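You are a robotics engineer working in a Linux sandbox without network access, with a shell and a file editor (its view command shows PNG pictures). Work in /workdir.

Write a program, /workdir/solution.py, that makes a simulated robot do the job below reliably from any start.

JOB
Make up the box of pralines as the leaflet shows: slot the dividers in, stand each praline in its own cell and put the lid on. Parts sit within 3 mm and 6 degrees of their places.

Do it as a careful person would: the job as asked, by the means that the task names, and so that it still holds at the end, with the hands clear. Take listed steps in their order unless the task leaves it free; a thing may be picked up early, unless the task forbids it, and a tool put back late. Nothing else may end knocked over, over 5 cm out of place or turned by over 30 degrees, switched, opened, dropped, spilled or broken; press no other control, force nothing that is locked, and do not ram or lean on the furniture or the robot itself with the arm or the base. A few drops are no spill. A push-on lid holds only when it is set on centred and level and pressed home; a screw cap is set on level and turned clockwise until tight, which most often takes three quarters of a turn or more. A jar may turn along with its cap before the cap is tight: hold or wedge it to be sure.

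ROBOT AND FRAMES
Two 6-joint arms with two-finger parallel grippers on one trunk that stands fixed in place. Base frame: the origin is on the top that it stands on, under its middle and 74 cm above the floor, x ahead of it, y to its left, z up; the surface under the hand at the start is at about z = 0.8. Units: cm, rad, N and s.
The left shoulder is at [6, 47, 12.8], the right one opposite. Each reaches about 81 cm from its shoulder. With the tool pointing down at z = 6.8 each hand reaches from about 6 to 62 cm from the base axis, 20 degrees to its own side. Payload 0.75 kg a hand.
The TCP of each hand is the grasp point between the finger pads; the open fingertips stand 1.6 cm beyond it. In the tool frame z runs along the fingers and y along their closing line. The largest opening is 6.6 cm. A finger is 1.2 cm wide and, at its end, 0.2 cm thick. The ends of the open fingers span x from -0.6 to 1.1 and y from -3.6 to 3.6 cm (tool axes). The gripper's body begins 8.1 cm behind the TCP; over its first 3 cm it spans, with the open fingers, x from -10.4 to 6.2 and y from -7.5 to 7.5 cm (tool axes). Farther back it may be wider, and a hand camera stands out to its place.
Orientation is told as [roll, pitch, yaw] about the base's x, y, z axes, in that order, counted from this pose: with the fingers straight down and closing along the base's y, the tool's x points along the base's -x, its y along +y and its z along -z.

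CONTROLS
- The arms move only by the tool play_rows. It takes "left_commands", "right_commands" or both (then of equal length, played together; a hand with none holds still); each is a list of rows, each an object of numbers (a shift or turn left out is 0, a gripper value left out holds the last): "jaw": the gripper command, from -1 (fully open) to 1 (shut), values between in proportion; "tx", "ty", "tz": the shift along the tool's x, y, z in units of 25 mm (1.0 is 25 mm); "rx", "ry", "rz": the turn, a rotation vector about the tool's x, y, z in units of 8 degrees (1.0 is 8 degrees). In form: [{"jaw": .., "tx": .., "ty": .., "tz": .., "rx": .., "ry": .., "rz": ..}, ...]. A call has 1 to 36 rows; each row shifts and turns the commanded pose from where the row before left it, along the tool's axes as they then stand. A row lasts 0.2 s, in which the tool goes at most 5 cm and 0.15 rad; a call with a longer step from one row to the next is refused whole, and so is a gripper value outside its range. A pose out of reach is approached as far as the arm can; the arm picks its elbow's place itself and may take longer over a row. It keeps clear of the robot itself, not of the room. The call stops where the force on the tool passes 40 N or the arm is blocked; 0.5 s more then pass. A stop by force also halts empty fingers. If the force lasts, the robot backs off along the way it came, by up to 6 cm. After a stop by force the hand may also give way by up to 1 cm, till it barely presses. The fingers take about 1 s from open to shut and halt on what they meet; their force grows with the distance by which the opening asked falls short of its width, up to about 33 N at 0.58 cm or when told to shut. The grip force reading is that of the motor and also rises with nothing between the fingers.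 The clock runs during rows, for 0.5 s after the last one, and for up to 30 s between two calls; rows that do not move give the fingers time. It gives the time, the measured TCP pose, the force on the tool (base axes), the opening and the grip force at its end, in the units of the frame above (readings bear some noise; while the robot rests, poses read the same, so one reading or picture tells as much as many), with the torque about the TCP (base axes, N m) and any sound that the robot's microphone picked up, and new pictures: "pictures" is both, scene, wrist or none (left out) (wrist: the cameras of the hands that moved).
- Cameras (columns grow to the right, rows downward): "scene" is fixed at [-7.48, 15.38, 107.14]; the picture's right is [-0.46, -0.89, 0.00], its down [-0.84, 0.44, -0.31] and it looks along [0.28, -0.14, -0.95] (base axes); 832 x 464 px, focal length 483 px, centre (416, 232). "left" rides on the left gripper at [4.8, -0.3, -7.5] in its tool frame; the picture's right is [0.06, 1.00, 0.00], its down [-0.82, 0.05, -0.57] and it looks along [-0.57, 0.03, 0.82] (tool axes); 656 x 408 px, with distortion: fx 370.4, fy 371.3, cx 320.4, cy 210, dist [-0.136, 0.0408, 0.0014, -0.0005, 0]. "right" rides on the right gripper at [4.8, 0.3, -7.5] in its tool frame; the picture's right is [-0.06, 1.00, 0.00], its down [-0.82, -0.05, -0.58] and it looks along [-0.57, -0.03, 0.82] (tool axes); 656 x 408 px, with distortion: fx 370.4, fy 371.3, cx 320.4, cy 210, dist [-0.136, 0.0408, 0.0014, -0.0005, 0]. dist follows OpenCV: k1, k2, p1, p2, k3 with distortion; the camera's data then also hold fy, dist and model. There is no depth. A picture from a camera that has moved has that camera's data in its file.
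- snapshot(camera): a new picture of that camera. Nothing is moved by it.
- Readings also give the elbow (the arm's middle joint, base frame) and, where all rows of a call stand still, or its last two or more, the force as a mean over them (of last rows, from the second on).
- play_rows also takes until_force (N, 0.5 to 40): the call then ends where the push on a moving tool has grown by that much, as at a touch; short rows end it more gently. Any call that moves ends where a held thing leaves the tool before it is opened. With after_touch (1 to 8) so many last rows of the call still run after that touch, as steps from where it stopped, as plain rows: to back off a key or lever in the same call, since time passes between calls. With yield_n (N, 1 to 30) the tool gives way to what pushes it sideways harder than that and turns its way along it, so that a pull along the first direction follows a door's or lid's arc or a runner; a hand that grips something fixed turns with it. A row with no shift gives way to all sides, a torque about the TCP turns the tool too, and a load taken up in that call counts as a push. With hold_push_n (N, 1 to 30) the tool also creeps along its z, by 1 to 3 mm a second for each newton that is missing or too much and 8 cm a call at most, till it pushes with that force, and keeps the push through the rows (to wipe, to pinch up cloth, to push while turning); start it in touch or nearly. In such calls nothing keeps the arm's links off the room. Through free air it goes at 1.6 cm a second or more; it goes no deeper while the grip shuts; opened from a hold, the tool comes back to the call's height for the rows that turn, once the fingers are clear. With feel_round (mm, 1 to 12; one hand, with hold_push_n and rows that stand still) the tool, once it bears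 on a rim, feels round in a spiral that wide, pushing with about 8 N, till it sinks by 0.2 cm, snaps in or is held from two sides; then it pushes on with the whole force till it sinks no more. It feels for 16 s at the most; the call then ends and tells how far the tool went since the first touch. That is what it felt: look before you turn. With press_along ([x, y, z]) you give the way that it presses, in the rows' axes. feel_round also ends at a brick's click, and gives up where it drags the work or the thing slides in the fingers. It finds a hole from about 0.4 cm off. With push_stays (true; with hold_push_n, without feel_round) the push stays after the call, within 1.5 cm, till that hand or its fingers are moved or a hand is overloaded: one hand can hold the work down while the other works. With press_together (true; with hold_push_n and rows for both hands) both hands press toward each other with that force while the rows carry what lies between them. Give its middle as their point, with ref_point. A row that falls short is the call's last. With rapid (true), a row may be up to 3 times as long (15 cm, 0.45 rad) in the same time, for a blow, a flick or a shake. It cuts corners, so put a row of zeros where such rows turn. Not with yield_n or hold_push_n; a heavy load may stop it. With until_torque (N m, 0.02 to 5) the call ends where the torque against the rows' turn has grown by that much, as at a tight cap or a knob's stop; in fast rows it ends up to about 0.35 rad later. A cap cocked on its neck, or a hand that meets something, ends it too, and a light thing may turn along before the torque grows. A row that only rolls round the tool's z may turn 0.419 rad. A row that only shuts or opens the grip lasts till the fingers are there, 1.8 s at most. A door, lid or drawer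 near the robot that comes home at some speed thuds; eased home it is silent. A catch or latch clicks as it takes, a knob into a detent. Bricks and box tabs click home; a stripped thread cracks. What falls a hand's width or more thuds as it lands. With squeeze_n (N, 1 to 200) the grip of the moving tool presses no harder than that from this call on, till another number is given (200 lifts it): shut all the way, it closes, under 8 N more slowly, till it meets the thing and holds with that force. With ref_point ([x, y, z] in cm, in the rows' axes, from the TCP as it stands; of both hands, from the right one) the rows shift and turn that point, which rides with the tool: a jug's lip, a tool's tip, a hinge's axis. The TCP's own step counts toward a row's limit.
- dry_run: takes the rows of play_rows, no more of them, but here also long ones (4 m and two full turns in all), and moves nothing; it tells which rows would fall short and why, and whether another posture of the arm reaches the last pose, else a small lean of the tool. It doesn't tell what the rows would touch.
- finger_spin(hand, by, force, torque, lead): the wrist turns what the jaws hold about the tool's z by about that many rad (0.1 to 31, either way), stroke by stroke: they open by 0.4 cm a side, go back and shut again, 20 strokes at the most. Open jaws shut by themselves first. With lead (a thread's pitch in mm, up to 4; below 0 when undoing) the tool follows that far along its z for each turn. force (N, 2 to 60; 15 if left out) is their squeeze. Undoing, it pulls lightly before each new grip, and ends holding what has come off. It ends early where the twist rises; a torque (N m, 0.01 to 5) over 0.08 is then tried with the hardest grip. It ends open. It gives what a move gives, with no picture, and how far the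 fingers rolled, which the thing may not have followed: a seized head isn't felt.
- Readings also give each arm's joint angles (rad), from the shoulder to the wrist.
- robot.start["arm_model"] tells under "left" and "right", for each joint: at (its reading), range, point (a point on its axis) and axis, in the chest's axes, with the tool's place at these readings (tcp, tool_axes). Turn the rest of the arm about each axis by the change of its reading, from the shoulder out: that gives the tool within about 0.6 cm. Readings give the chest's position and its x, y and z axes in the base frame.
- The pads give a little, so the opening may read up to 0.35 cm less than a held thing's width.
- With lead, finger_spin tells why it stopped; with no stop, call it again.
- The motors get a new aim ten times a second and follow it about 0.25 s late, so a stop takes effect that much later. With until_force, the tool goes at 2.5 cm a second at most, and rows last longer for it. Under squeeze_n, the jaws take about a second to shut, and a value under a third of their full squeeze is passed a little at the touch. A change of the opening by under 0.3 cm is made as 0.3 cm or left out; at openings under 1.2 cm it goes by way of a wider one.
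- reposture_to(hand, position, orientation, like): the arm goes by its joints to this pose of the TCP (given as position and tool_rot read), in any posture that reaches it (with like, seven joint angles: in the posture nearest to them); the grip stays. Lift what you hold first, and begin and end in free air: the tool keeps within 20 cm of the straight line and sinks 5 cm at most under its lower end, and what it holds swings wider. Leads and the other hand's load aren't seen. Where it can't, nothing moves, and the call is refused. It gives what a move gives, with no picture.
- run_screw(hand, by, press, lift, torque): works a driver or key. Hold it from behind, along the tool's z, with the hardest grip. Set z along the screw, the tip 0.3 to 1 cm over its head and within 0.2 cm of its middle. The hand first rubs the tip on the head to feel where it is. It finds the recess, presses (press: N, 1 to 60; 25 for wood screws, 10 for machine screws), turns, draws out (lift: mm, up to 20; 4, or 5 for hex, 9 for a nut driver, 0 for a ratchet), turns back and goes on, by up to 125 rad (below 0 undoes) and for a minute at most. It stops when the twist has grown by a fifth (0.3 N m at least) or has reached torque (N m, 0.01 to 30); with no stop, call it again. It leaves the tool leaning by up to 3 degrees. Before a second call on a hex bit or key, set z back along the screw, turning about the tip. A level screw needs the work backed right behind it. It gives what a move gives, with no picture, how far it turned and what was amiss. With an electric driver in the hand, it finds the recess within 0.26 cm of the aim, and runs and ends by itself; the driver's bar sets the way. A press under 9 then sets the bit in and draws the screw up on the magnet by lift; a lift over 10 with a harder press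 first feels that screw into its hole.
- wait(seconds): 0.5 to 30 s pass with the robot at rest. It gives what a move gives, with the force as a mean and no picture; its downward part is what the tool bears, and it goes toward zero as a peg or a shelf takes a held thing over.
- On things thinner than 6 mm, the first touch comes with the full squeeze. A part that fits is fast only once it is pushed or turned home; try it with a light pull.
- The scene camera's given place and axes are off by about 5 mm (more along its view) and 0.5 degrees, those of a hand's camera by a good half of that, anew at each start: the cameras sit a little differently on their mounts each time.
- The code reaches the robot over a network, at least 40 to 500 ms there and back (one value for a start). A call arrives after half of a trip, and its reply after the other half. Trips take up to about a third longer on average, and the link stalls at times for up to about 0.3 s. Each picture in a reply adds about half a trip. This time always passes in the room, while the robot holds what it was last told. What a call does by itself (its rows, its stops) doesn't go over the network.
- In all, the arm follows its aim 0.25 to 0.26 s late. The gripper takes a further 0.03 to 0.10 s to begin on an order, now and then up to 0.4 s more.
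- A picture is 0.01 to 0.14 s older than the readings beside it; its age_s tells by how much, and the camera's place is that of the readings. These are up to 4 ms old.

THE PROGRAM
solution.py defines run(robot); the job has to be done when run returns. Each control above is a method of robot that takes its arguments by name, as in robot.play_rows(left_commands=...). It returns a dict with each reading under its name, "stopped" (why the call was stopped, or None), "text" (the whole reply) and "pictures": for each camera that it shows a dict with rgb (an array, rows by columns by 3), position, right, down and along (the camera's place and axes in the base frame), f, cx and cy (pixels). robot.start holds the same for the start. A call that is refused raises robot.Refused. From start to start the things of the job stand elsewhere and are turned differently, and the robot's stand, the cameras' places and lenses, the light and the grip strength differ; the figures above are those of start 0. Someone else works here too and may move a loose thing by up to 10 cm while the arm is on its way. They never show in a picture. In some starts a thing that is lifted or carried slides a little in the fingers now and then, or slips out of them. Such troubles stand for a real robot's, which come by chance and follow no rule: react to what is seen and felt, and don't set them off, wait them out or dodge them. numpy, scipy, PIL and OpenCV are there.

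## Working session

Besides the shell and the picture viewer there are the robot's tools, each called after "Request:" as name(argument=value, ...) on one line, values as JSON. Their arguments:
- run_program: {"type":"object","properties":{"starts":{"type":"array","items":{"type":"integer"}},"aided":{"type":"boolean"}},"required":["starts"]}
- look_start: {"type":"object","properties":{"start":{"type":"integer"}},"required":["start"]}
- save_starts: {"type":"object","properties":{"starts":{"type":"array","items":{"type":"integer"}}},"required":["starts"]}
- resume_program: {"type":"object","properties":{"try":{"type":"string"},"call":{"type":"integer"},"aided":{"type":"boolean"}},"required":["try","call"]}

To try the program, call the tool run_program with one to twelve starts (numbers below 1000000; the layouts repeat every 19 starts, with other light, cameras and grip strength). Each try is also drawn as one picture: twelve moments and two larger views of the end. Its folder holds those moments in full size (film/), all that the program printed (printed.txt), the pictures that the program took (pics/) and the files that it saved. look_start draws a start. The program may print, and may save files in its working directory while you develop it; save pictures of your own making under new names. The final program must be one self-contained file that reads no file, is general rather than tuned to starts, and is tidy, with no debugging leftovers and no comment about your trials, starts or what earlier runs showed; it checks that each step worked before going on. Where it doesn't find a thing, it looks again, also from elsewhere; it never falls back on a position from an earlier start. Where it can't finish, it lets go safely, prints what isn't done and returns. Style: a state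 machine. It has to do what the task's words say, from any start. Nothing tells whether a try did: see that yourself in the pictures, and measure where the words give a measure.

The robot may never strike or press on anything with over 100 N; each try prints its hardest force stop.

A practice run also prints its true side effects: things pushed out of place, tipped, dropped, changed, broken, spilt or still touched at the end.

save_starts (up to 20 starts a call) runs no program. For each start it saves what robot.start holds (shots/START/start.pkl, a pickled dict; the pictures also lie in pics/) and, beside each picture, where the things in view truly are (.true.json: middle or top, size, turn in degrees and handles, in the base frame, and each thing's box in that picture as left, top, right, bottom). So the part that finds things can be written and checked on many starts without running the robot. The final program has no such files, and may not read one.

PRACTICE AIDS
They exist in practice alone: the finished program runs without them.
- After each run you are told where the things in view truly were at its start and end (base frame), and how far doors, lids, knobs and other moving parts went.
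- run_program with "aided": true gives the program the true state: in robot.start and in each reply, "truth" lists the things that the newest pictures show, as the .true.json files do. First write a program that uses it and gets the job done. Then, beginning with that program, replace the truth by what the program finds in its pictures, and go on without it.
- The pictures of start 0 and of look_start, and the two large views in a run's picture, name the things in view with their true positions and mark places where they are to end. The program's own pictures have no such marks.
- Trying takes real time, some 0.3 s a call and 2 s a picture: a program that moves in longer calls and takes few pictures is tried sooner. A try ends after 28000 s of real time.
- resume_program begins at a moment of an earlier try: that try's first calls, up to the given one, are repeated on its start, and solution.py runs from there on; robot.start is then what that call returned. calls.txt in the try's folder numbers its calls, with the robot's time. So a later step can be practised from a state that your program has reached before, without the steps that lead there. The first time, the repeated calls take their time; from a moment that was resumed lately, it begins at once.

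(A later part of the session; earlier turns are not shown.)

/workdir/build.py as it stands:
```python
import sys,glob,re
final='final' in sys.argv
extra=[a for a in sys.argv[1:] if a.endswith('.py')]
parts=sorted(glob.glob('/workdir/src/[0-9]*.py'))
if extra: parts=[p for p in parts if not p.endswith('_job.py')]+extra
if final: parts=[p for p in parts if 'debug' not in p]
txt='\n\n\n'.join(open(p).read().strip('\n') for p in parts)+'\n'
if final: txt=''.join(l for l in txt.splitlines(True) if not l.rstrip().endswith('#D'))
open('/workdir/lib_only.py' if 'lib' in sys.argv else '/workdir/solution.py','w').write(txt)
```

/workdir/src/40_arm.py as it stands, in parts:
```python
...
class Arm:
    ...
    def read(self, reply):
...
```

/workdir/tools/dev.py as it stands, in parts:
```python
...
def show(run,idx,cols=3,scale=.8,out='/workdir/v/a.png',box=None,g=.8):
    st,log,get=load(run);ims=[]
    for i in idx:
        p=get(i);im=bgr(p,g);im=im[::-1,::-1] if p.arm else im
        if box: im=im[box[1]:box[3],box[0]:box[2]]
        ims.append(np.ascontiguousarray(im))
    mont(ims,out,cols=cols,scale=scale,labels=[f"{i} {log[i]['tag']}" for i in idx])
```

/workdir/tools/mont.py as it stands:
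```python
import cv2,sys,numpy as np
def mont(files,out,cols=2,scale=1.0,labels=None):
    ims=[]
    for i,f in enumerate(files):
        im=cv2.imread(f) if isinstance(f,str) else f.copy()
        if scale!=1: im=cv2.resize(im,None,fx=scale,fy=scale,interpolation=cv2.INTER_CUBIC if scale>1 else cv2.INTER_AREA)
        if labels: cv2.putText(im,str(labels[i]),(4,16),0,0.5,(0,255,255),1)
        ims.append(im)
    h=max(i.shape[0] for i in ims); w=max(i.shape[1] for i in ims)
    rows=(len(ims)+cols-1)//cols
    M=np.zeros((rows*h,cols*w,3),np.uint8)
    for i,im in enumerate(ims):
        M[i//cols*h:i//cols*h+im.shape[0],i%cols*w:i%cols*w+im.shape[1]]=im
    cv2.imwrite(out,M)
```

```bash
cd /workdir && for r in 036_start57009 036_start57002 036_start76001 036_start76017; do echo $r; grep -E "STATE (slot_div|leave)|P2|P3|P4|watch |Setback: the div" runs/$r/printed.txt | awk '/STATE slot/{b=$0;next} /STATE leave/{n++;next} {b=b "\n" $0} /Setback/{print "divider " n ": " b}' | grep -v "Setback\|watch gap" | sed 's/  */ /g' | cut -c1-130; done
```

```text
036_start57009
divider 1: STATE slot_divider 83 171.1
 watch 0.92 156 slip [ 0.23 -0.77 -0.02] at [-0.26 2.97 33.05 3.55 0.12 0.09]
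 P2 [ 1.89 1.83 -1.42] [0.2, -0.6, 7.0]
 P3 [ 1.39 -0.33 5.38] [6.4, -11.1, 2.4]
 P4 [ 1.68 -0.74 9.83 -0.24 -0.5 -0.28] [6.4, -11.1, 2.4]
divider 3: STATE slot_divider 134 266.8
 watch 1.0 121 slip [-0.93 -0.9 0.42] at [-37.97 5.9 89.36 4.69 0.18 -0.55]
 P2 [-1.36 1.76 2.99] [-2.9, 1.6, 7.9]
 P3 [-1.01 -0.56 10.44] [3.8, -5.1, 8.8]
 P4 [-1.32 -0.95 14.94 -0.22 0.71 0.35] [3.8, -5.1, 8.8]
divider 3: STATE slot_divider 144 289.2
 watch 0.95 130 slip [-0.13 0.06 1.87] at [-37.52 4.63 91.13 6.19 0.25 0. ]
 P2 [ 0.34 1.19 -0.91] [-3.1, 3.3, 2.3]
 P3 [-0.47 -1.39 7.53] [5.8, -7.9, 6.4]
 P4 [-0.83 -1.72 12.03 -0.07 0.87 0.25] [5.8, -7.9, 6.4]
036_start57002
divider 1: STATE slot_divider 84 160.3
 watch 0.88 160 slip [ 0.54 -0.63 0.24] at [-1.65 7.67 29.72 3.77 0.42 -0.28]
 P2 [1.62 1.6 1.63] [-2.2, 4.7, 7.9]
 P3 [ 0.85 -0.45 4.34] [5.7, -10.8, 2.9]
 P4 [ 1.04 -0.71 8.86 0.11 -0.3 -0.29] [5.7, -10.8, 2.9]
divider 1: STATE slot_divider 92 176.6
 watch 0.85 159 slip [0.95 0.82 4.54] at [-1.25 4.69 32.49 8.02 0.16 0.12]
 P2 [-0.35 1.57 0.01] [-1.6, 5.4, 5.9]
 P3 [-0.21 -2.11 3.67] [5.0, -11.3, 0.1]
 P4 [-0.1 -2.52 8.12 -0.25 -0.13 -0.32] [5.0, -11.3, 0.1]
036_start76001
divider 1: STATE slot_divider 89 174.7
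 watch 0.9 140 slip [0.26 0.98 0.04] at [ 0.65 4.96 32.28 3.86 -0.62 0.39]
 P2 [1.49 0.77 3.85] [-3.0, 14.0, 7.0]
 P3 [ 1.07 -0.68 10.83] [1.8, -7.7, 9.0]
 P4 [ 1.3 -1.22 15.2 -0.6 -0.36 -0.35] [1.8, -7.7, 9.0]
036_start76017
divider : STATE slot_divider 65 153.9
 watch 0.98 162 slip [ 0.17 -0.05 0.25] at [ 3.19 3.24 32.18 3.97 -0.25 0.23]
 P2 [ 1.03 -2.12 5.51] [2.4, -4.1, 6.9]
 P3 [-0.65 -3.7 8.54] [9.1, -19.3, 1.6]
 P4 [-0.34 -4.48 12.88 -1.18 -0.74 -0.1 ] [9.1, -19.3, 1.6]
```

```bash
cd /workdir && for r in 026 027 028 029 034 036; do echo $r $(ls -d runs/${r}_* | wc -l) $(cat runs/${r}_*/printed.txt | grep -c "did not go into"); done; cat tools/divlog.py; grep -B12 -A1 -m1 "did not go into" runs/036_start57009/printed.txt | cut -c1-150
```

```text
026 9 12
027 11 12
028 12 13
029 12 10
034 10 5
036 10 7
exec(open('/workdir/tools/logs.py').read().split("if __name__")[0])
for d in sorted(glob.glob('/workdir/runs/'+sys.argv[1])):
    k=-1;n=0;tot=[]
    for blk in open(d+'/printed.txt').read().split('STATE '):
        if blk.startswith('take_divider'): k+=1;n=0;tot.append(0)
        if blk.startswith('slot_divider'):
            L=blk.split('\n');g=lambda s:[l for l in L if l.startswith('  '+s)];bad='Setback' in blk;tot[-1]+=1
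            if len(sys.argv)>2 and (bad or sys.argv[2]=='all' or n):
                w=g('watch');print(d[-3:],k,n,'BAD' if bad else 'ok ','as',round(10*min(.08+.015*n,.18)*np.sin(2.4*n),1),'slip',arrs(w[0])[0],'app',*[(l.split()[1],arrs(l)[0][[0,1,2,5]].round(1).tolist()) for l in g('approach')],*[f"{s}{arrs(l)[0]}{arrs(l)[1][2]:.0f}" for s in('P2','P3','P4') for l in g(s)],*[f"W{l.split()[1]}{arrs(l)[1][[1,2,3]]}" for l in w[1:]])
            n+=1
    print(d[-3:],tot)
STATE take_divider 76 157.5
  locate rack 32 0.97 134 [0.84 1.33 0.38]
  approach 2 [ 0.    0.97 -1.    0.26 -0.11  0.15]
  grip 0.07 33.3
STATE slot_divider 83 171.1
  locate box 33 0.89 125 [1.21 1.39 1.57]
  locate box 34 0.71 183 [-1.01  0.37 -1.31]
  watch 0.92 156 slip [ 0.23 -0.77 -0.02] at [-0.26  2.97 33.05  3.55  0.12  0.09]
  approach 3 [-0.27  0.26  0.74 -0.35 -0.11 -0.05]
  P2 [ 1.89  1.83 -1.42] [0.2, -0.6, 7.0]
  P3 [ 1.39 -0.33  5.38] [6.4, -11.1, 2.4]
  P4 [ 1.68 -0.74  9.83 -0.24 -0.5  -0.28] [6.4, -11.1, 2.4]
Setback: the divider did not go into its slots
STATE slot_divider 92 191.1
```

```bash
cd /workdir && sed -n 30,50p src/15_debug.py
```

```text
        finally:
            STATE["spy"].save(); note("calls", STATE["spy"].calls, "clock", STATE["spy"].clock); print(" " * 3000)
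    return wrapped
PEEK, DROPS, STOP_AT, MAX_CALLS, HARD = False, 0, 99, 9000, False
def hard_squeeze(job, arm):
    if HARD and not STATE.get("hard"):
        STATE["hard"] = f = {21: 200, 26: 16}.get(round(job.room.box[0, 3] / 5 - 0.2) * 5 + 1, 11)
        arm.squeeze(f); arm.play([{}] * 5); note("  HARD", f, arm.opening, arm.grip_force); arm.squeeze(2.5)
def peek(arm, label):
    if PEEK and STATE["truth"] is not None:
        tag = STATE["tag"]; STATE["tag"] = f"peek {label} {tag}"; arm.look(); STATE["tag"] = tag
def test_drop(job, arm, rise, height, load):
    rng = STATE.setdefault("rng", np.random.default_rng(int(abs(job.robot.start["left_position"][0]) * 1000)))
    if not DROPS or not job.holds() or not job.plan.cell or rng.random() > (0.5 if len(load) else DROPS) or STATE.get("dropped", 0) >= 5 + bool(len(load)) or STATE.get("lid dropped"): return
    STATE["dropped"] = STATE.get("dropped", 0) + 1; STATE["lid dropped"] = bool(len(load))
    a, b = arm.pose, shift(z=rise) @ job.plan.goal @ job.grip
    share = rng.choice([1, 1, rng.uniform(0.3, 1)])
    polar = arm.chain.to_polar(a) * (1 - share) + share * arm.chain.to_polar(b); polar[2] = max(polar[2], height)
    arm.travel(job.room.make_way(shift(*rng.uniform(-1.5, 1.5, 2)) @ arm.chain.from_polar(polar), load), height, 2.2, load)
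    note("  TEST DROP", job.thing.kind.name, float(share), arm.pose[:3, 3])
    arm.open_to(WIDEST)
```

```bash
cd /workdir && sed -i 's/^PEEK, DROPS, STOP_AT, MAX_CALLS, HARD = .*/PEEK, DROPS, STOP_AT, MAX_CALLS, HARD = False, 0.35, 99, 2500, False/; s/    share = rng.choice(\[1, 1, rng.uniform(0.3, 1)\])/    share = rng.uniform(0.05, 0.95)/; s/(0.5 if len(load) else DROPS)/(0.4 if len(load) else DROPS)/; s/>= 5 + bool/>= 4 + bool/' src/15_debug.py && python build.py && python tools/lint.py
```

```text
once: ['__getattr__', 'time']
undefined: set()
attrs never read: {'state', 'debug', 'residual'}
longest [161, 173, 175, 190, 247] 11
```

Request:
run_program(starts=[57008,57009,57013,57014,57015,57016])

```text
start 57008: the program ran to its end; ended at 2203 s after 816 calls; force stops 0; side effects: none; picture: runs/037_start57008/film.png
truly, at the start (base frame, cm): long divider middle [20.9, 36.0, 1.7], turned -90.0 degrees; long divider middle [23.7, 36.0, 1.7], turned -90.0 degrees; short divider middle [26.5, 36.0, 1.7], turned -90.0 degrees; short divider middle [29.3, 36.0, 1.7], turned -90.0 degrees; short divider middle [32.1, 36.0, 1.7], turned -90.0 degrees; dark praline middle [43.7, -29.3, 1.2], turned 152.0 degrees; dark praline middle [42.0, 5.1, 1.2], turned -66.0 degrees; dark praline middle [15.4, -30.4, 1.2], turned 120.0 degrees; dark praline middle [14.7, -12.5, 1.2], turned -47.0 degrees; cherry praline middle [46.4, -1.3, 1.3], turned -169.0 degrees; cherry praline middle [34.8, -21.6, 2.7], turned -37.0 degrees; cherry praline middle [20.1, -2.9, 1.3], turned 114.0 degrees; cherry praline middle [42.8, -6.2, 1.3], turned -27.0 degrees; pistachio praline middle [42.4, -13.0, 1.2], turned 174.0 degrees; pistachio praline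 middle [23.2, -24.3, 2.6], turned -108.0 degrees; layered praline middle [29.6, -18.7, 2.6], turned -93.0 degrees
truly, at the end (base frame, cm): long divider middle [33.0, 9.9, 2.1], turned -90.0 degrees; long divider middle [29.0, 9.9, 2.1], turned -90.0 degrees; short divider middle [31.0, 5.9, 2.1], turned 0.0 degrees; short divider middle [31.0, 9.9, 2.1], turned 0.0 degrees; short divider middle [31.0, 13.9, 2.1], turned 0.0 degrees; dark praline middle [31.1, 7.9, 2.4], turned -168.0 degrees; dark praline middle [26.9, 15.9, 2.4], turned -95.0 degrees; dark praline middle [31.0, 11.9, 2.4], turned 90.0 degrees; dark praline middle [35.1, 3.9, 2.4], turned 129.0 degrees; cherry praline middle [34.9, 16.0, 2.5], turned -24.0 degrees; cherry praline middle [26.9, 3.9, 2.5], turned -36.0 degrees; cherry praline middle [31.0, 16.0, 2.5], turned 149.0 degrees; cherry praline middle [31.0, 3.9, 2.5], turned -60.0 degrees; pistachio praline middle [26.9, 11.9, 2.4], turned 38.0 degrees; pistachio praline middle [35.0, 8.0, 2.4], turned -105.0 degrees; layered praline middle [34.9, 11.8, 2.4], turned -180.0 degrees

start 57009: the program ran to its end; ended at 1737 s after 653 calls; force stops 0; side effects: none; picture: runs/037_start57009/film.png
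truly, at the start (base frame, cm): long divider middle [20.9, 36.0, 1.7], turned -90.0 degrees; long divider middle [23.7, 36.0, 1.7], turned -90.0 degrees; short divider middle [26.5, 36.0, 1.7], turned -90.0 degrees; short divider middle [29.3, 36.0, 1.7], turned -90.0 degrees; short divider middle [32.1, 36.0, 1.7], turned -90.0 degrees; dark praline middle [46.2, 9.8, 1.2], turned 78.0 degrees; dark praline middle [43.0, -29.1, 1.2], turned 59.0 degrees; dark praline middle [18.9, -21.6, 1.2], turned 97.0 degrees; dark praline middle [31.0, -12.9, 2.6], turned 112.0 degrees; cherry praline middle [20.0, 14.2, 1.3], turned -4.0 degrees; cherry praline middle [42.8, -5.8, 1.3], turned -38.0 degrees; cherry praline middle [24.3, -2.0, 1.3], turned 99.0 degrees; cherry praline middle [29.2, -21.1, 2.7], turned -27.0 degrees; pistachio praline middle [24.6, -8.7, 2.6], turned -134.0 degrees; pistachio praline middle [49.9, -5.8, 1.2], turned -62.0 degrees; layered praline middle [36.9, -20.8, 2.6], turned 131.0 degrees
truly, at the end (base frame, cm): long divider middle [33.0, 10.1, 2.1], turned -90.0 degrees; long divider middle [29.0, 10.1, 2.1], turned -90.0 degrees; short divider middle [31.0, 6.0, 2.1], turned 0.0 degrees; short divider middle [31.0, 10.0, 2.1], turned 0.0 degrees; short divider middle [31.0, 14.0, 2.1], turned 0.0 degrees; dark praline middle [27.0, 16.0, 2.4], turned 92.0 degrees; dark praline middle [31.0, 8.0, 2.4], turned -38.0 degrees; dark praline middle [35.6, 16.6, 2.4], turned -179.0 degrees; dark praline middle [35.2, 4.0, 2.4], turned 112.0 degrees; cherry praline middle [20.0, 14.2, 1.3], turned -4.0 degrees; cherry praline middle [42.8, -5.8, 1.3], turned -38.0 degrees; cherry praline middle [24.3, -2.0, 1.3], turned 99.0 degrees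; cherry praline middle [29.2, -21.1, 2.7], turned -27.0 degrees; pistachio praline middle [24.6, -8.7, 2.6], turned -134.0 degrees; pistachio praline middle [49.9, -5.8, 1.2], turned -62.0 degrees; layered praline middle [36.9, -20.8, 2.6], turned 131.0 degrees

start 57013: the program ran to its end; ended at 2069 s after 965 calls; force stops 0; side effects: none; picture: runs/037_start57013/film.png
truly, at the start (base frame, cm): long divider middle [20.9, 36.0, 1.7], turned -90.0 degrees; long divider middle [23.7, 36.0, 1.7], turned -90.0 degrees; short divider middle [26.5, 36.0, 1.7], turned -90.0 degrees; short divider middle [29.3, 36.0, 1.7], turned -90.0 degrees; short divider middle [32.1, 36.0, 1.7], turned -90.0 degrees; dark praline middle [47.3, -1.9, 1.2], turned -38.0 degrees; dark praline middle [48.7, -8.4, 1.2], turned 10.0 degrees; dark praline middle [24.5, -33.8, 1.2], turned -109.0 degrees; dark praline middle [18.6, -14.4, 1.2], turned -40.0 degrees; cherry praline middle [16.3, 18.2, 1.3], turned -86.0 degrees; cherry praline middle [49.4, 10.4, 1.3], turned -147.0 degrees; cherry praline middle [37.7, -14.6, 2.7], turned -137.0 degrees; cherry praline middle [43.4, -24.3, 1.3], turned -90.0 degrees; pistachio praline middle [18.9, -26.0, 1.2], turned -158.0 degrees; pistachio praline middle [16.9, -6.4, 1.2], turned 124.0 degrees; layered praline middle [26.3, -12.6, 2.6], turned -11.0 degrees
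truly, at the end (base frame, cm): long divider middle [32.9, 10.1, 2.1], turned -90.0 degrees; long divider middle [28.9, 10.1, 2.1], turned -90.0 degrees; short divider middle [30.9, 6.0, 2.1], turned 0.0 degrees; short divider middle [30.9, 10.0, 2.1], turned 0.0 degrees; short divider middle [30.9, 14.0, 2.1], turned 0.0 degrees; dark praline middle [34.5, 4.4, 2.4], turned -43.0 degrees; dark praline middle [30.6, 12.4, 2.4], turned 10.0 degrees; dark praline middle [30.5, 8.5, 2.4], turned -92.0 degrees; dark praline middle [26.6, 16.1, 2.4], turned -52.0 degrees; cherry praline middle [34.6, 16.5, 2.5], turned -71.0 degrees; cherry praline middle [30.8, 16.6, 2.5], turned 166.0 degrees; cherry praline middle [26.4, 4.5, 2.5], turned 137.0 degrees; cherry praline middle [30.5, 4.5, 2.5], turned -41.0 degrees; pistachio praline middle [34.4, 8.6, 2.4], turned -134.0 degrees; pistachio praline middle [26.4, 12.3, 2.4], turned 140.0 degrees; layered praline middle [34.6, 12.7, 2.4], turned -95.0 degrees

start 57014: the program ran to its end; ended at 2429 s after 962 calls; force stops 0; side effects: none; picture: runs/037_start57014/film.png
truly, at the start (base frame, cm): long divider middle [20.9, 36.0, 1.7], turned -90.0 degrees; long divider middle [23.7, 36.0, 1.7], turned -90.0 degrees; short divider middle [26.5, 36.0, 1.7], turned -90.0 degrees; short divider middle [29.3, 36.0, 1.7], turned -90.0 degrees; short divider middle [32.1, 36.0, 1.7], turned -90.0 degrees; dark praline middle [19.1, -29.1, 1.2], turned 28.0 degrees; dark praline middle [49.1, -8.7, 1.2], turned 131.0 degrees; dark praline middle [46.5, -23.6, 1.2], turned 32.0 degrees; dark praline middle [32.9, -25.2, 2.6], turned -127.0 degrees; cherry praline middle [34.9, -12.1, 2.7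], turned 173.0 degrees; cherry praline middle [16.5, -1.5, 1.3], turned 69.0 degrees; cherry praline middle [16.0, -21.9, 1.3], turned -116.0 degrees; pistachio praline middle [49.1, 6.0, 1.2], turned 54.0 degrees; pistachio praline middle [29.1, -35.2, 1.2], turned -25.0 degrees; layered praline middle [27.4, -17.4, 2.6], turned 33.0 degrees; layered praline middle [31.9, -3.1, 1.4], turned 90.0 degrees
truly, at the end (base frame, cm): long divider middle [33.0, 10.0, 2.1], turned -90.0 degrees; long divider middle [29.0, 9.9, 2.1], turned -90.0 degrees; short divider middle [31.0, 5.9, 2.1], turned 0.0 degrees; short divider middle [30.9, 10.0, 2.1], turned 0.0 degrees; short divider middle [30.9, 13.9, 2.1], turned 0.0 degrees; dark praline middle [31.0, 8.0, 2.4], turned 60.0 degrees; dark praline middle [31.1, 11.8, 2.4], turned 151.0 degrees; dark praline middle [35.2, 4.0, 2.4], turned 53.0 degrees; dark praline middle [26.9, 15.9, 2.4], turned -53.0 degrees; cherry praline middle [30.9, 3.9, 2.5], turned -42.0 degrees; cherry praline middle [26.8, 3.9, 2.5], turned 177.0 degrees; cherry praline middle [34.8, 15.9, 2.5], turned 95.0 degrees; cherry praline middle [31.0, 16.1, 2.5], turned -180.0 degrees; pistachio praline middle [27.0, 11.9, 2.4], turned 20.0 degrees; pistachio praline middle [35.0, 8.1, 2.4], turned -11.0 degrees; layered praline middle [35.0, 11.8, 2.4], turned 0.0 degrees

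start 57015: the program ran to its end; ended at 2368 s after 981 calls; force stops 1, the hardest at 40 N; side effects: none; picture: runs/037_start57015/film.png
truly, at the start (base frame, cm): long divider middle [20.9, 36.0, 1.7], turned -90.0 degrees; long divider middle [23.7, 36.0, 1.7], turned -90.0 degrees; short divider middle [26.5, 36.0, 1.7], turned -90.0 degrees; short divider middle [29.3, 36.0, 1.7], turned -90.0 degrees; short divider middle [32.1, 36.0, 1.7], turned -90.0 degrees; dark praline middle [19.7, 11.8, 1.2], turned -64.0 degrees; dark praline middle [18.5, -35.7, 1.2], turned 125.0 degrees; dark praline middle [38.4, -2.8, 1.2], turned 12.0 degrees; dark praline middle [30.5, -36.4, 1.2], turned -144.0 degrees; cherry praline middle [14.4, 0.6, 1.3], turned 39.0 degrees; cherry praline middle [47.4, -26.2, 1.3], turned 156.0 degrees; cherry praline middle [49.4, -0.2, 1.3], turned -46.0 degrees; cherry praline middle [26.0, -17.0, 2.7], turned -39.0 degrees; pistachio praline middle [19.5, -23.1, 1.2], turned -62.0 degrees; pistachio praline middle [47.3, -7.8, 1.2], turned 50.0 degrees; layered praline middle [30.7, -26.2, 2.6], turned -68.0 degrees
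truly, at the end (base frame, cm): long divider middle [33.1, 9.9, 2.1], turned -90.0 degrees; long divider middle [29.1, 9.9, 2.1], turned -90.0 degrees; short divider middle [31.0, 6.0, 2.1], turned 0.0 degrees; short divider middle [31.0, 10.0, 2.1], turned 0.0 degrees; short divider middle [31.0, 14.0, 2.1], turned 0.0 degrees; dark praline middle [31.1, 12.0, 2.4], turned -94.0 degrees; dark praline middle [31.0, 8.0, 2.4], turned -12.0 degrees; dark praline middle [27.1, 15.9, 2.4], turned 66.0 degrees; dark praline middle [35.1, 3.9, 2.4], turned -128.0 degrees; cherry praline middle [31.1, 16.0, 2.5], turned 79.0 degrees; cherry praline middle [35.1, 16.0, 2.5], turned -114.0 degrees; cherry praline middle [31.0, 3.9, 2.5], turned -29.0 degrees; cherry praline middle [27.0, 4.0, 2.5], turned -54.0 degrees; pistachio praline middle [35.1, 8.0, 2.4], turned 4.0 degrees; pistachio praline middle [27.0, 12.0, 2.4], turned 50.0 degrees; layered praline middle [27.0, 8.0, 2.4], turned -1.0 degrees

start 57016: the program ran to its end; ended at 2718 s after 1061 calls; force stops 0; side effects: none; picture: runs/037_start57016/film.png
truly, at the start (base frame, cm): long divider middle [20.9, 36.0, 1.7], turned -90.0 degrees; long divider middle [23.7, 36.0, 1.7], turned -90.0 degrees; short divider middle [26.5, 36.0, 1.7], turned -90.0 degrees; short divider middle [29.3, 36.0, 1.7], turned -90.0 degrees; short divider middle [32.1, 36.0, 1.7], turned -90.0 degrees; dark praline middle [16.5, -5.3, 1.2], turned -5.0 degrees; dark praline middle [45.0, -29.4, 1.2], turned -94.0 degrees; dark praline middle [17.4, -32.4, 1.2], turned 73.0 degrees; dark praline middle [14.0, -11.3, 1.2], turned -174.0 degrees; cherry praline middle [33.8, -26.2, 2.7], turned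 31.0 degrees; cherry praline middle [13.1, 4.2, 1.3], turned -3.0 degrees; cherry praline middle [15.7, -18.7, 1.3], turned 11.0 degrees; cherry praline middle [36.6, -13.9, 2.7], turned 20.0 degrees; pistachio praline middle [46.1, 14.7, 1.2], turned -86.0 degrees; pistachio praline middle [27.8, -17.0, 2.6], turned 123.0 degrees; layered praline middle [34.2, -34.9, 1.2], turned -142.0 degrees
truly, at the end (base frame, cm): long divider middle [33.0, 10.0, 2.1], turned -90.0 degrees; long divider middle [29.0, 9.9, 2.1], turned -90.0 degrees; short divider middle [31.1, 6.0, 2.1], turned 0.0 degrees; short divider middle [31.0, 9.9, 2.1], turned 0.0 degrees; short divider middle [31.0, 14.0, 2.1], turned 0.0 degrees; dark praline middle [31.0, 11.8, 2.4], turned 168.0 degrees; dark praline middle [31.2, 8.0, 2.4], turned -57.0 degrees; dark praline middle [35.1, 3.9, 2.4], turned 40.0 degrees; dark praline middle [27.0, 16.0, 2.4], turned -125.0 degrees; cherry praline middle [31.1, 4.0, 2.5], turned 59.0 degrees; cherry praline middle [31.0, 16.0, 2.5], turned 28.0 degrees; cherry praline middle [35.2, 16.0, 2.5], turned 30.0 degrees; cherry praline middle [27.1, 3.8, 2.5], turned 17.0 degrees; pistachio praline middle [27.0, 11.9, 2.4], turned -130.0 degrees; pistachio praline middle [35.1, 7.9, 2.4], turned 112.0 degrees; layered praline middle [35.1, 11.8, 2.4], turned 89.0 degrees
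```

```bash
cd /workdir; for d in runs/037*; do echo "== $d $(ls $d/pics 2>/dev/null | wc -l)"; grep -E "^Setback|^Not done|made up|VALUE|TEST DROP" $d/printed.txt | grep -v "slipped out" | cut -c1-170 | uniq -c; done
```

```text
== runs/037_start57008 522
      1   TEST DROP dark praline 0.31 [ 21.46 -19.13   8.04]
      1   TEST DROP dark praline 0.82 [30.13  0.6   7.93]
      1   TEST DROP cherry praline 0.33 [40.64  1.69  7.9 ]
      1   TEST DROP cherry praline 0.5 [38.19 -2.01  8.06]
      1 The box is made up.
== runs/037_start57009 388
      1 Setback: the divider did not go into its slots
      1   TEST DROP dark praline 0.85 [30.58  8.    8.  ]
      1   TEST DROP dark praline 0.6 [35.59 15.71  8.04]
      1 Setback: the fingers do not hold the dark praline
      1 Setback: the left arm was stopped: stopped in row 4 (left hand): the held thing left the tool; the commanded pose is now the measured one
      2 Setback: the fingers do not hold the dark praline
      1 Setback: the left arm was stopped: stopped in row 4 (left hand): the held thing left the tool; the commanded pose is now the measured one
      1 Setback: the fingers do not hold the dark praline
      1 Setback: the left arm was stopped: stopped in row 4 (left hand): the held thing left the tool; the commanded pose is now the measured one
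      2 Setback: the fingers do not hold the dark praline
      1 Setback: the left arm was stopped: stopped in row 3 (left hand): the held thing left the tool; the commanded pose is now the measured one
      1 Setback: the fingers do not hold the dark praline
      1 Setback: the left arm was stopped: stopped in row 3 (left hand): the held thing left the tool; the commanded pose is now the measured one
      1 Setback: the fingers do not hold the dark praline
      1 Setback: the left arm was stopped: stopped in row 2 (left hand): the held thing left the tool; the commanded pose is now the measured one
      5 Setback: the fingers do not hold the dark praline
      1 Not done: pralines not in their cells: 9; lid not on: 1
== runs/037_start57013 640
      1 Setback: the dark praline has moved
      1 Setback: the dark praline is not where it was
      1   TEST DROP cherry praline 0.77 [30.2   0.34  8.04]
      1   TEST DROP cherry praline 0.23 [ 43.77 -19.17   8.08]
      1   TEST DROP cherry praline 0.47 [24.71 16.4   8.1 ]
      1   TEST DROP cherry praline 0.67 [27.83 16.2  10.87]
      2 Setback: the lid is not where it was
      1 Setback: no lid is in sight
      1   TEST DROP lid 0.38 [45.4  32.6  10.86]
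      1 The box is made up.
== runs/037_start57014 614
      1 Setback: the dark praline is not where it was
      1   TEST DROP cherry praline 0.07 [ 34.77 -10.37   8.06]
      1   TEST DROP cherry praline 0.87 [34.17 -0.25  8.13]
      1   TEST DROP cherry praline 0.71 [40.15 -9.82  7.82]
      1   TEST DROP cherry praline 0.24 [22.94  2.35  8.09]
      1 The box is made up.
== runs/037_start57015 612
      1 Setback: the divider did not go into its slots
      1   TEST DROP dark praline 0.87 [27.8  12.35  8.29]
      1 Setback: the fingers do not hold the dark praline
      1 Setback: the dark praline has moved
      1   TEST DROP dark praline 0.16 [41.92 46.39  8.01]
      1 Setback: the left arm was stopped: stopped in row 1 (left hand): the force on the tool passed its limit at 40 N (the readings are from after the stop); the commanded pose
      1   TEST DROP cherry praline 0.8 [27.31 -0.43  8.17]
      1   TEST DROP pistachio praline 0.33 [ 23.42 -13.38   8.06]
      1 Setback: the right arm was stopped: stopped in row 6 (right hand): the held thing left the tool; the commanded pose is now the measured one
      1 Setback: the fingers do not hold the pistachio praline
      1 Setback: the pistachio praline is not where it was
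      1 The box is made up.
== runs/037_start57016 624
      1   TEST DROP dark praline 0.43 [21.8  -4.99  8.16]
      1   TEST DROP dark praline 0.12 [ 44.43 -26.1    7.89]
      1   TEST DROP dark praline 0.11 [18.7  -3.72  7.95]
      1   TEST DROP dark praline 0.37 [22.53  2.61  8.  ]
      2 Setback: a dark praline is out of reach
      1 Setback: the dark praline is not where it was
      1 Setback: a dark praline is out of reach
      1 The box is made up.
```

```bash
cd /workdir && grep -vE "approach|locate" runs/037_start57013/printed.txt | awk '/lid is not where/{n++} n>=1' | sed 's/array//g;s/  */ /g' | cut -c1-200 | head -90
```

```text
Setback: the lid is not where it was
STATE look_around 833 1773.9
STATE choose 835 1784.7
STATE inspect 835 1784.7
 confirm 271 [('li', 7.3, ([38.22, 8.39, 4.46]), 47)]
 expected [36.87 8.23 4.28]
Setback: the lid is not where it was
STATE look_around 842 1796.4
STATE choose 844 1805.4
Setback: no lid is in sight
STATE survey 844 1805.4
things [('li', 33, ([46., 47.])), ('la', 25, ([-8., 2.]))]
STATE choose 868 1849.3
STATE inspect 868 1849.3
 confirm 286 [('li', 14.1, ([46. , 47.56, 4.52]), 0)]
 expected [46.08 47.36 4.32]
STATE decide 875 1863.8
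 plan left 1.16 (0, 0) [31.67 9.3 5.48] open 5.16 [0.] [([-0. , -0. , 15.98]), ([-0.04, -0.02, 54.41])]
STATE take 875 1863.8
 before 289 13.55 [ 0.55 0.93 0.06 -0.04 -0.03 -0.07]
 grip 3.14 7.4 tips 3.74
STATE lift 881 1878.6
STATE put_lid 882 1880.4
 TEST DROP lid 0.38 [45.4 32.6 10.86]
Setback: the lid slipped out of the fingers
STATE survey 885 1885.9
things [('li', 54, ([45., 33.])), ('da', 9, ([ 39., -56.])), ('da', 7, ([-8., 10.])), ('da', 6, ([ 42., -56.]))]
STATE choose 909 1934.8
STATE inspect 909 1934.8
 confirm 301 [('li', 13.9, ([44.76, 32.83, 4.56]), 0)]
 expected [44.93 32.71 4.32]
STATE decide 916 1948.6
 plan left 0.43 None [46.05 47.65 4.53] open 5.16 [0.] [([-0. , 0. , 29.62]), ([-0.05, 0.01, 15.78])]
STATE take 916 1948.6
 before 304 13.63 [ 1.18 0.53 -0.14 -0.03 -0.03 0.04]
 grip 3.12 7.8 tips 3.93
STATE lift 921 1960.5
STATE put_lid 922 1962.2
 held 305 11.52 3.12 [ 0.32 0.09 -0.23 -0.11 -0.92 0.08]
 lid [ 0.3 -0.71 -0.06 -0.24 -0.39 0.08] [-0.3, -0.7, 8.1]
STATE release 926 1971.3
STATE choose 928 1975.3
STATE check_box 928 1975.3
 confirm 306 []
 AUDIT dark praline (4.0, -6.0) 306 4.34 [-0.02 1.15 1.65 0. 0. 0. ] [4.34 5.38 4.09]
 AUDIT dark praline (0.0, -2.0) 306 5.15 [1.44 0.78 1.23 0. 0. 0. ] [5.15 6.04 3.48]
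 AUDIT dark praline (0.0, 2.0) 306 5.54 [-0.39 -0.24 0.75 0. 0. 0. ] [5.54 6.63 3.16]
 AUDIT dark praline (-4.0, 6.0) 306 6.97 [-0.55 -1.78 0.61 0. 0. 0. ] [6.97 7.58 3.08]
 AUDIT cherry praline (0.0, 6.0) 306 4.63 [ 0.25 -0.5 0.12 0. 0. 0. ] [4.63 4.68 1.26]
 AUDIT cherry praline (-4.0, -6.0) 306 2.37 [0.7 0.15 0.31 0. 0. 0. ] [ 2.37 2.48 32.88]
 AUDIT cherry praline (0.0, -6.0) 306 2.88 [-0.25 -0.02 0.51 0. 0. 0. ] [ 2.88 2.99 48.75]
 AUDIT cherry praline (4.0, 6.0) 306 3.81 [ 0.04 -0.37 0.36 0. 0. 0. ] [3.81 3.84 2.14]
 AUDIT pistachio praline (-4.0, 2.0) 306 8.77 [-0.51 0.35 2.46 0. 0. 0. ] [8.77 8.77 0.42]
 AUDIT pistachio praline (4.0, -2.0) 306 7.36 [0.15 1.47 2.24 0. 0. 0. ] [7.36 7.55 1.1 ]
 AUDIT layered praline (-4.0, -2.0) 306 8.86 [-0.69 0.79 1.79 0. 0. -0.02] [8.86 8.93 0.5 ]
 AUDIT layered praline (4.0, 2.0) 306 8.57 [-1.42 -0.66 1.57 0. 0. 0.1 ] [8.57 8.79 1.67]
STATE choose 935 1989.8
STATE inspect 935 1989.8
 confirm 309 [('li', 14.5, ([46.07, 47.42, 4.51]), 0)]
 expected [46.05 47.65 4.53]
STATE decide 942 2013.3
 plan left 1.16 (0, 0) [31.67 9.3 5.48] open 5.16 [0.] [([ 0. , 0. , 16.44]), ([-0.03, -0. , 54.41])]
STATE take 942 2013.3
 before 312 13.83 [ 0.67 1.08 0.13 -0.04 -0.03 -0. ]
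 grip 3.12 7.8 tips 3.89
STATE lift 948 2028.0
STATE put_lid 949 2029.7
 held 313 9.44 3.12 [-0.14 0.02 0.05 -0.57 -1.71 -0.4 ]
 lid [ 1.03 0.16 -2.61 -0.11 -0. -0.03] [-3.4, 4.4, 2.9]
STATE release 954 2045.1
STATE check_lid 956 2048.6
 LID 314 13.51 [-0.57 0.39 0.51 0. 0. 0.01] [13.51 13.64 1.14]
The box is made up.
calls 965 clock 2069.3
 
```

```bash
cd /workdir && export OMP_NUM_THREADS=1 && python - <<'EOF'
exec(open('/workdir/tools/dev.py').read())
show('037_start57013',[306,313,314,315],cols=2,scale=1.5,box=(110,20,550,340))
EOF
grep -E "locate" runs/037_start57013/printed.txt | tail -9
```

```text
  locate box 272 0.93 119 [ 1.47  2.4  -2.  ]
  locate box 273 0.93 112 [-0.64 -0.63  0.32]
  locate box 306 0.96 170 [ 0.37  1.85 -0.29]
  locate box 307 0.94 177 [ 1.81  1.87 -1.4 ]
  locate box 308 0.79 120 [-0.32 -0.18  0.5 ]
  locate box 313 0.65 122 [-0.89  0.22 -0.67]
  locate box 314 0.87 176 [ 1.13  1.18 -0.08]
  locate box 315 0.78 162 [ 1.76  1.23 -1.53]
  locate box 316 0.68 116 [-0.09 -1.21  0.74]
```

View /workdir/v/a.png

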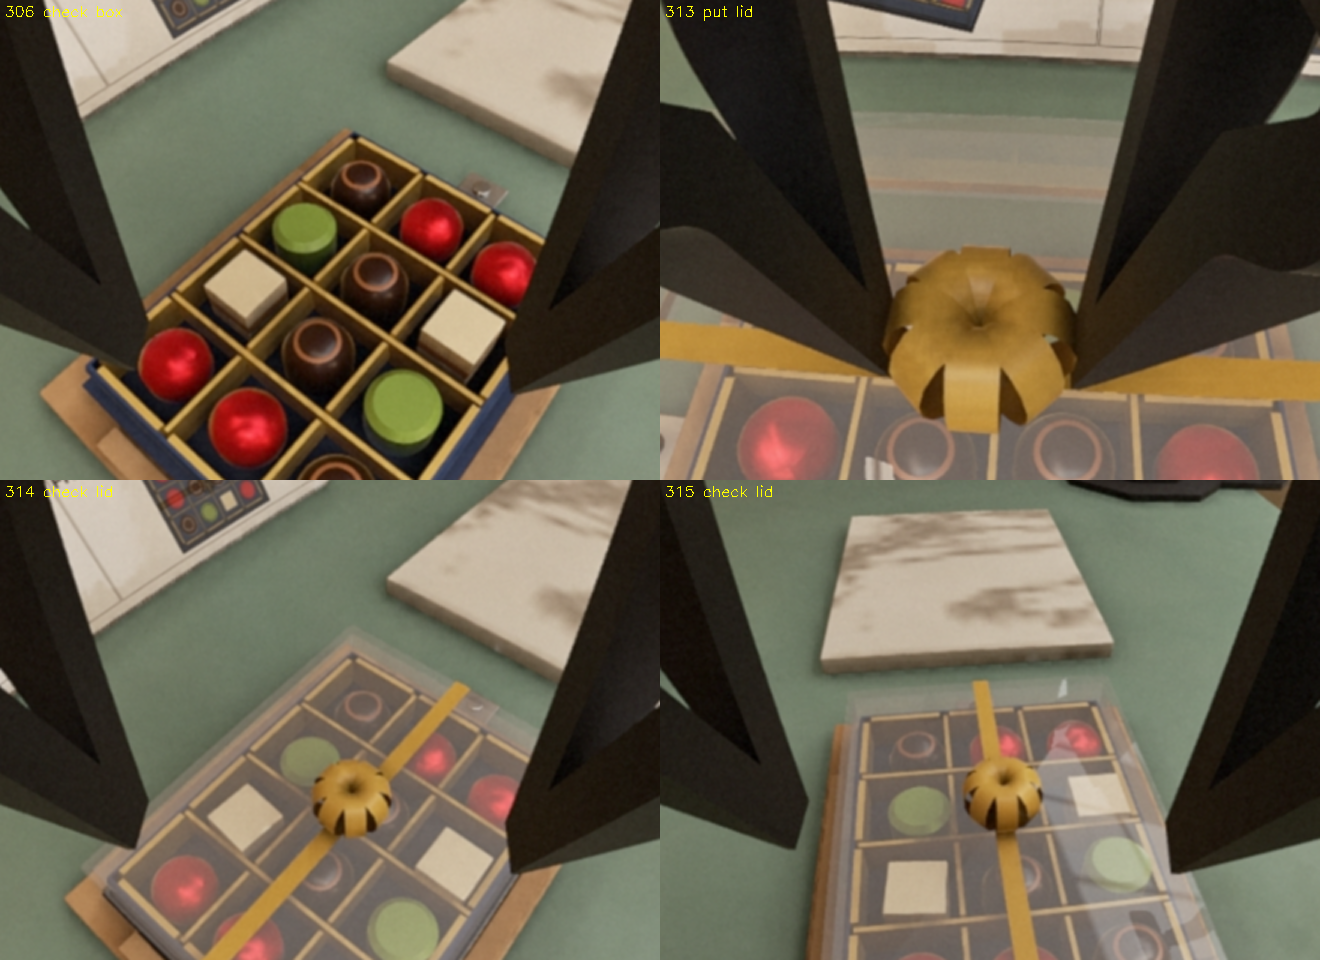

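```bash
cd /workdir && sed -n '946,960p' runs/037_start57013/calls.txt | cut -c1-220; grep -A4 "held 313" runs/037_start57013/printed.txt | cut -c1-150; grep -h "^  lid " runs/0{26,27,28,34,36,37}*/printed.txt | sed 's/  */ /g;s/\[ /[/' | cut -c6- | tail -32 | paste - - | cut -c1-170
```

```text
946 2022.8 s play_rows
947 2025.6 s play_rows
948 2028.0 s play_rows
949 2029.7 s play_rows
950 2036.8 s play_rows
951 2036.8 s snapshot
952 2039.1 s play_rows
953 2041.9 s play_rows
954 2045.1 s play_rows
955 2046.0 s play_rows
956 2048.6 s play_rows
957 2049.8 s play_rows
958 2053.0 s play_rows
959 2053.0 s snapshot
960 2056.4 s play_rows
  held 313 9.44 3.12 [-0.14  0.02  0.05 -0.57 -1.71 -0.4 ]
  locate box 313 0.65 122 [-0.89  0.22 -0.67]
  approach 2 [-0.36  0.64 -0.91  0.17  0.15  0.15]
  lid [ 1.03  0.16 -2.61 -0.11 -0.   -0.03] [-3.4, 4.4, 2.9]
STATE release 954 2045.1
[-0.19 -0.79 0.51 -0.31 0.01 0.01] [10.6, -25.5, 0.9]	[-0.49 -0.48 0.03 -0.05 0.05 -0.22] [1.2, -6.1, 10.0]
[-0.43 -0.87 -0.43 -0.04 0.06 -0.35] [-1.4, 2.0, 6.2]	[0.37 -0.62 0.15 -0.02 -0.22 -0.03] [-0.6, 0.9, 7.2]
[-0.07 -0.8 -0.52 -0.13 -0.08 -0. ] [2.5, -3.3, 9.5]	[1.14 -0.53 -0.05 -0.29 0.03 0.28] [0.8, -3.3, 5.8]
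[-0.1 -0.62 0.11 -0.17 -0.31 -0.07] [0.4, -0.7, 6.3]	[-0.98 -0.76 -0.5 -0.18 0.11 -0.07] [1.2, -4.9, 8.1]
[0.36 -0.6 -0.37 -0.04 -0.1 -0.04] [4.6, -7.2, 10.2]	[-0.51 -0.35 -0.11 -0.27 -0.08 0.08] [1.1, -5.5, 8.8]
[-0.85 0.19 -0.75 -0.16 -0.14 -0.38] [0.2, 0.9, 7.2]	[0.95 -0.11 -0.64 0.02 -0.16 0.15] [2.0, -4.5, 9.3]
[0.75 0.2 -0.36 -0.13 -0.11 0.11] [2.0, -7.7, 4.6]	[-0.56 0.04 -1.07 0.11 -0.07 -0.06] [0.1, 2.8, 5.1]
[0.03 -0.29 -0.55 -0.16 -0.1 0.17] [3.2, -7.8, 7.7]	[0.64 -0.66 -1.63 0.09 0.03 -0.22] [-1.8, 0.4, 4.9]
[0.07 -0.97 -1.15 0.08 -0.1 -0.08] [2.7, 0.0, 4.2]	[-1.37 -0.09 -0.58 -0.21 -0.39 0.03] [-2.2, 1.9, 8.3]
[-0.08 0.9 -0.47 0. -0.34 0.12] [0.4, -0.5, 8.3]	[0.22 0.09 -0.39 -0.14 -0.14 0.04] [1.4, -0.4, 7.2]
[-0.06 -1.35 -0.06 -0.29 -0.34 0.08] [1.6, -1.6, 7.0]	[-0.2 -0.35 -0.79 -0.24 -0.13 -0.12] [-0.5, 0.7, 5.8]
[0.85 0.37 0.02 0.07 -0.08 -0.35] [-0.3, 1.3, 7.1]	[0.1 -0.84 -0.5 -0.25 -0.34 0.08] [1.4, -2.0, 8.5]
[0.15 -1.25 -0.36 -0.2 0.1 0.08] [1.9, -4.2, 7.6]	[-0.16 -0.73 -0.74 -0.39 -0.37 0.12] [6.0, -13.1, 10.7]
[0.03 -0.01 -0.13 -0.31 0.19 0.04] [-0.1, 0.4, 5.6]	[0.3 -0.71 -0.06 -0.24 -0.39 0.08] [-0.3, -0.7, 8.1]
[1.03 0.16 -2.61 -0.11 -0. -0.03] [-3.4, 4.4, 2.9]	[0.17 -0.74 -0.62 -0.53 -0.18 -0.19] [0.2, -0.5, 7.6]
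[-0.21 -0.54 -0.51 0.18 -0.22 0.02] [1.7, -2.7, 8.2]	[0.02 -0.93 -0.12 0.07 -0.05 0.1 ] [3.0, -3.8, 8.7]
```

```bash
cd /workdir && cat > solution.py <<'EOF'
import cv2, numpy as np
def run(robot):
    r = robot.snapshot(camera="left")
    s = robot.snapshot(camera="scene")
    cv2.imwrite("left.png", r["pictures"]["left"]["rgb"][::-1, ::-1, ::-1]); cv2.imwrite("scene.png", s["pictures"]["scene"]["rgb"][..., ::-1])
    print(robot.start["text"][:60], robot.start.get("sound"), robot.start["left_opening"])
    print([(t["name"][:5], t["centre"], t.get("tilt")) for t in r["truth"] if t["name"][0] in "pc" ])
EOF
```

```text
(no output)
```

Request:
resume_program(try="037_start57013", call=954, aided=true)

```text
start 57013: the program ran to its end; ended at 2045 s after 2 calls; force stops 0; side effects: praline lid is still touched; picture: runs/038_start57013/film.png
truly, at the start (base frame, cm): long divider middle [20.9, 36.0, 1.7], turned -90.0 degrees; long divider middle [23.7, 36.0, 1.7], turned -90.0 degrees; short divider middle [26.5, 36.0, 1.7], turned -90.0 degrees; short divider middle [29.3, 36.0, 1.7], turned -90.0 degrees; short divider middle [32.1, 36.0, 1.7], turned -90.0 degrees; dark praline middle [47.3, -1.9, 1.2], turned -38.0 degrees; dark praline middle [48.7, -8.4, 1.2], turned 10.0 degrees; dark praline middle [24.5, -33.8, 1.2], turned -109.0 degrees; dark praline middle [18.6, -14.4, 1.2], turned -40.0 degrees; cherry praline middle [16.3, 18.2, 1.3], turned -86.0 degrees; cherry praline middle [49.4, 10.4, 1.3], turned -147.0 degrees; cherry praline middle [37.7, -14.6, 2.7], turned -137.0 degrees; cherry praline middle [43.4, -24.3, 1.3], turned -90.0 degrees; pistachio praline middle [18.9, -26.0, 1.2], turned -158.0 degrees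; pistachio praline middle [16.9, -6.4, 1.2], turned 124.0 degrees; layered praline middle [26.3, -12.6, 2.6], turned -11.0 degrees
truly, at the end (base frame, cm): long divider middle [32.9, 10.1, 2.1], turned -90.0 degrees; long divider middle [28.9, 10.1, 2.1], turned -90.0 degrees; short divider middle [30.9, 6.0, 2.1], turned 0.0 degrees; short divider middle [30.9, 10.0, 2.1], turned 0.0 degrees; short divider middle [30.9, 14.0, 2.1], turned 0.0 degrees; dark praline middle [30.6, 12.4, 2.4], turned 10.0 degrees; dark praline middle [30.5, 8.5, 2.4], turned -92.0 degrees; dark praline middle [26.6, 16.1, 2.4], turned -52.0 degrees; cherry praline middle [30.8, 16.6, 2.5], turned 166.0 degrees; cherry praline middle [26.4, 4.5, 2.5], turned 137.0 degrees; cherry praline middle [30.5, 4.5, 2.5], turned -41.0 degrees; pistachio praline middle [34.4, 8.6, 2.4], turned -134.0 degrees; pistachio praline middle [26.4, 12.3, 2.4], turned 140.0 degrees; layered praline middle [34.6, 12.7, 2.4], turned -95.0 degrees; layered praline middle [26.3, 8.7, 2.4], turned 0.0 degrees; clear box lid middle [30.9, 9.9, 3.9], turned 90.0 degrees
clock: 2045.1
left_position: [32.29, 11.06, 6.11]
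left_tool_ None 3.12
[('cherr', [34.6, 16.5, 2.5], 0), ('cherr', [30.8, 16.6, 2.5], 0), ('cherr', [26.4, 4.5, 2.5], 0), ('cherr', [30.5, 4.5, 2.5], 0), ('pista', [34.4, 8.6, 2.4], 0), ('pista', [26.4, 12.3, 2.4], 0)]
```

```bash
cd /workdir && cp runs/038_start57013/left.png /tmp/at954.png; cat > solution.py <<'EOF'
import cv2, numpy as np
from scipy.spatial.transform import Rotation
def run(robot):
    def tell(r, k):
        cv2.imwrite(f"left{k}.png", r["pictures"]["left"]["rgb"][::-1, ::-1, ::-1])
        print(k, r.get("left_position"), r.get("left_wrist_force"), [(t["name"][:3], t["centre"], t.get("tilt")) for t in r["truth"] if t["name"][:2] in ("pi", "cl")])
    tell(robot.snapshot(camera="left"), 0)
    R = Rotation.from_euler("xyz", robot.start["left_tool_rot"]).as_matrix() @ np.diag([-1, 1, -1])
    d = R.T @ [0, 0, -0.3] / 2.5
    for k in range(1, 10):
        tell(robot.play_rows(left_commands=[dict(tx=d[0], ty=d[1], tz=d[2])], pictures="wrist"), k)
EOF
```

```text
(no output)
```

Request:
resume_program(try="037_start57013", call=953, aided=true)

```text
start 57013: the program ran to its end; ended at 2049 s after 10 calls; force stops 0; side effects: praline lid is still touched; picture: runs/039_start57013/film.png
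truly, at the start (base frame, cm): long divider middle [20.9, 36.0, 1.7], turned -90.0 degrees; long divider middle [23.7, 36.0, 1.7], turned -90.0 degrees; short divider middle [26.5, 36.0, 1.7], turned -90.0 degrees; short divider middle [29.3, 36.0, 1.7], turned -90.0 degrees; short divider middle [32.1, 36.0, 1.7], turned -90.0 degrees; dark praline middle [47.3, -1.9, 1.2], turned -38.0 degrees; dark praline middle [48.7, -8.4, 1.2], turned 10.0 degrees; dark praline middle [24.5, -33.8, 1.2], turned -109.0 degrees; dark praline middle [18.6, -14.4, 1.2], turned -40.0 degrees; cherry praline middle [16.3, 18.2, 1.3], turned -86.0 degrees; cherry praline middle [49.4, 10.4, 1.3], turned -147.0 degrees; cherry praline middle [37.7, -14.6, 2.7], turned -137.0 degrees; cherry praline middle [43.4, -24.3, 1.3], turned -90.0 degrees; pistachio praline middle [18.9, -26.0, 1.2], turned -158.0 degrees; pistachio praline middle [16.9, -6.4, 1.2], turned 124.0 degrees; layered praline middle [26.3, -12.6, 2.6], turned -11.0 degrees
truly, at the end (base frame, cm): long divider middle [32.9, 9.9, 2.1], turned -90.0 degrees; long divider middle [28.9, 9.9, 2.1], turned -90.0 degrees; short divider middle [31.0, 6.0, 2.1], turned 0.0 degrees; short divider middle [30.9, 9.9, 2.1], turned 0.0 degrees; short divider middle [30.9, 13.9, 2.1], turned 0.0 degrees; dark praline middle [30.9, 11.9, 2.4], turned 17.0 degrees; dark praline middle [31.1, 7.9, 2.4], turned -85.0 degrees; dark praline middle [26.9, 15.8, 2.4], turned -49.0 degrees; cherry praline middle [30.9, 15.9, 2.5], turned 168.0 degrees; cherry praline middle [27.0, 3.9, 2.5], turned 144.0 degrees; cherry praline middle [30.9, 3.9, 2.5], turned -56.0 degrees; pistachio praline middle [35.1, 7.9, 2.4], turned -126.0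 degrees; pistachio praline middle [26.9, 11.9, 2.4], turned 149.0 degrees; layered praline middle [34.9, 11.8, 2.4], turned -90.0 degrees; layered praline middle [26.9, 7.9, 2.4], turned 0.0 degrees; clear box lid middle [31.0, 9.9, 3.9], turned 90.0 degrees
0 None None [('pis', [35.1, 7.9, 2.4], 0), ('pis', [26.9, 11.9, 2.4], 0)]
1 [32.26, 11.02, 8.61] [0.4, -1.0, 4.2] [('pis', [35.1, 7.9, 2.4], 0), ('pis', [26.9, 11.9, 2.4], 0)]
2 [32.26, 11.03, 8.31] [1.8, -2.2, 3.3] [('pis', [35.1, 7.9, 2.4], 0), ('pis', [26.9, 11.9, 2.4], 0)]
3 [32.27, 11.02, 8.05] [0.8, -0.6, 3.7] [('pis', [35.1, 7.9, 2.4], 0), ('pis', [26.9, 11.9, 2.4], 0)]
4 [32.2, 11.08, 7.75] [1.0, -0.9, 3.7] [('pis', [35.1, 7.9, 2.4], 0), ('pis', [26.9, 11.9, 2.4], 0)]
5 [32.24, 11.06, 7.45] [-0.2, -2.3, 4.5] [('pis', [35.1, 7.9, 2.4], 0), ('pis', [26.9, 11.9, 2.4], 0)]
6 [32.23, 11.05, 7.23] [0.1, -1.5, 3.9] [('pis', [35.1, 7.9, 2.4], 0), ('pis', [26.9, 11.9, 2.4], 0)]
7 [32.21, 11.04, 6.93] [0.2, -0.5, 2.6] [('pis', [35.1, 7.9, 2.4], 0), ('pis', [26.9, 11.9, 2.4], 0)]
8 [32.22, 11.04, 6.55] [0.6, -1.4, 4.4] [('pis', [35.1, 7.9, 2.4], 0), ('pis', [26.9, 11.9, 2.4], 0)]
9 [32.28, 11.0, 6.34] [-0.1, -2.7, 5.5] [('pis', [35.1, 7.9, 2.4], 0), ('pis', [26.9, 11.9, 2.4], 0)]
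```

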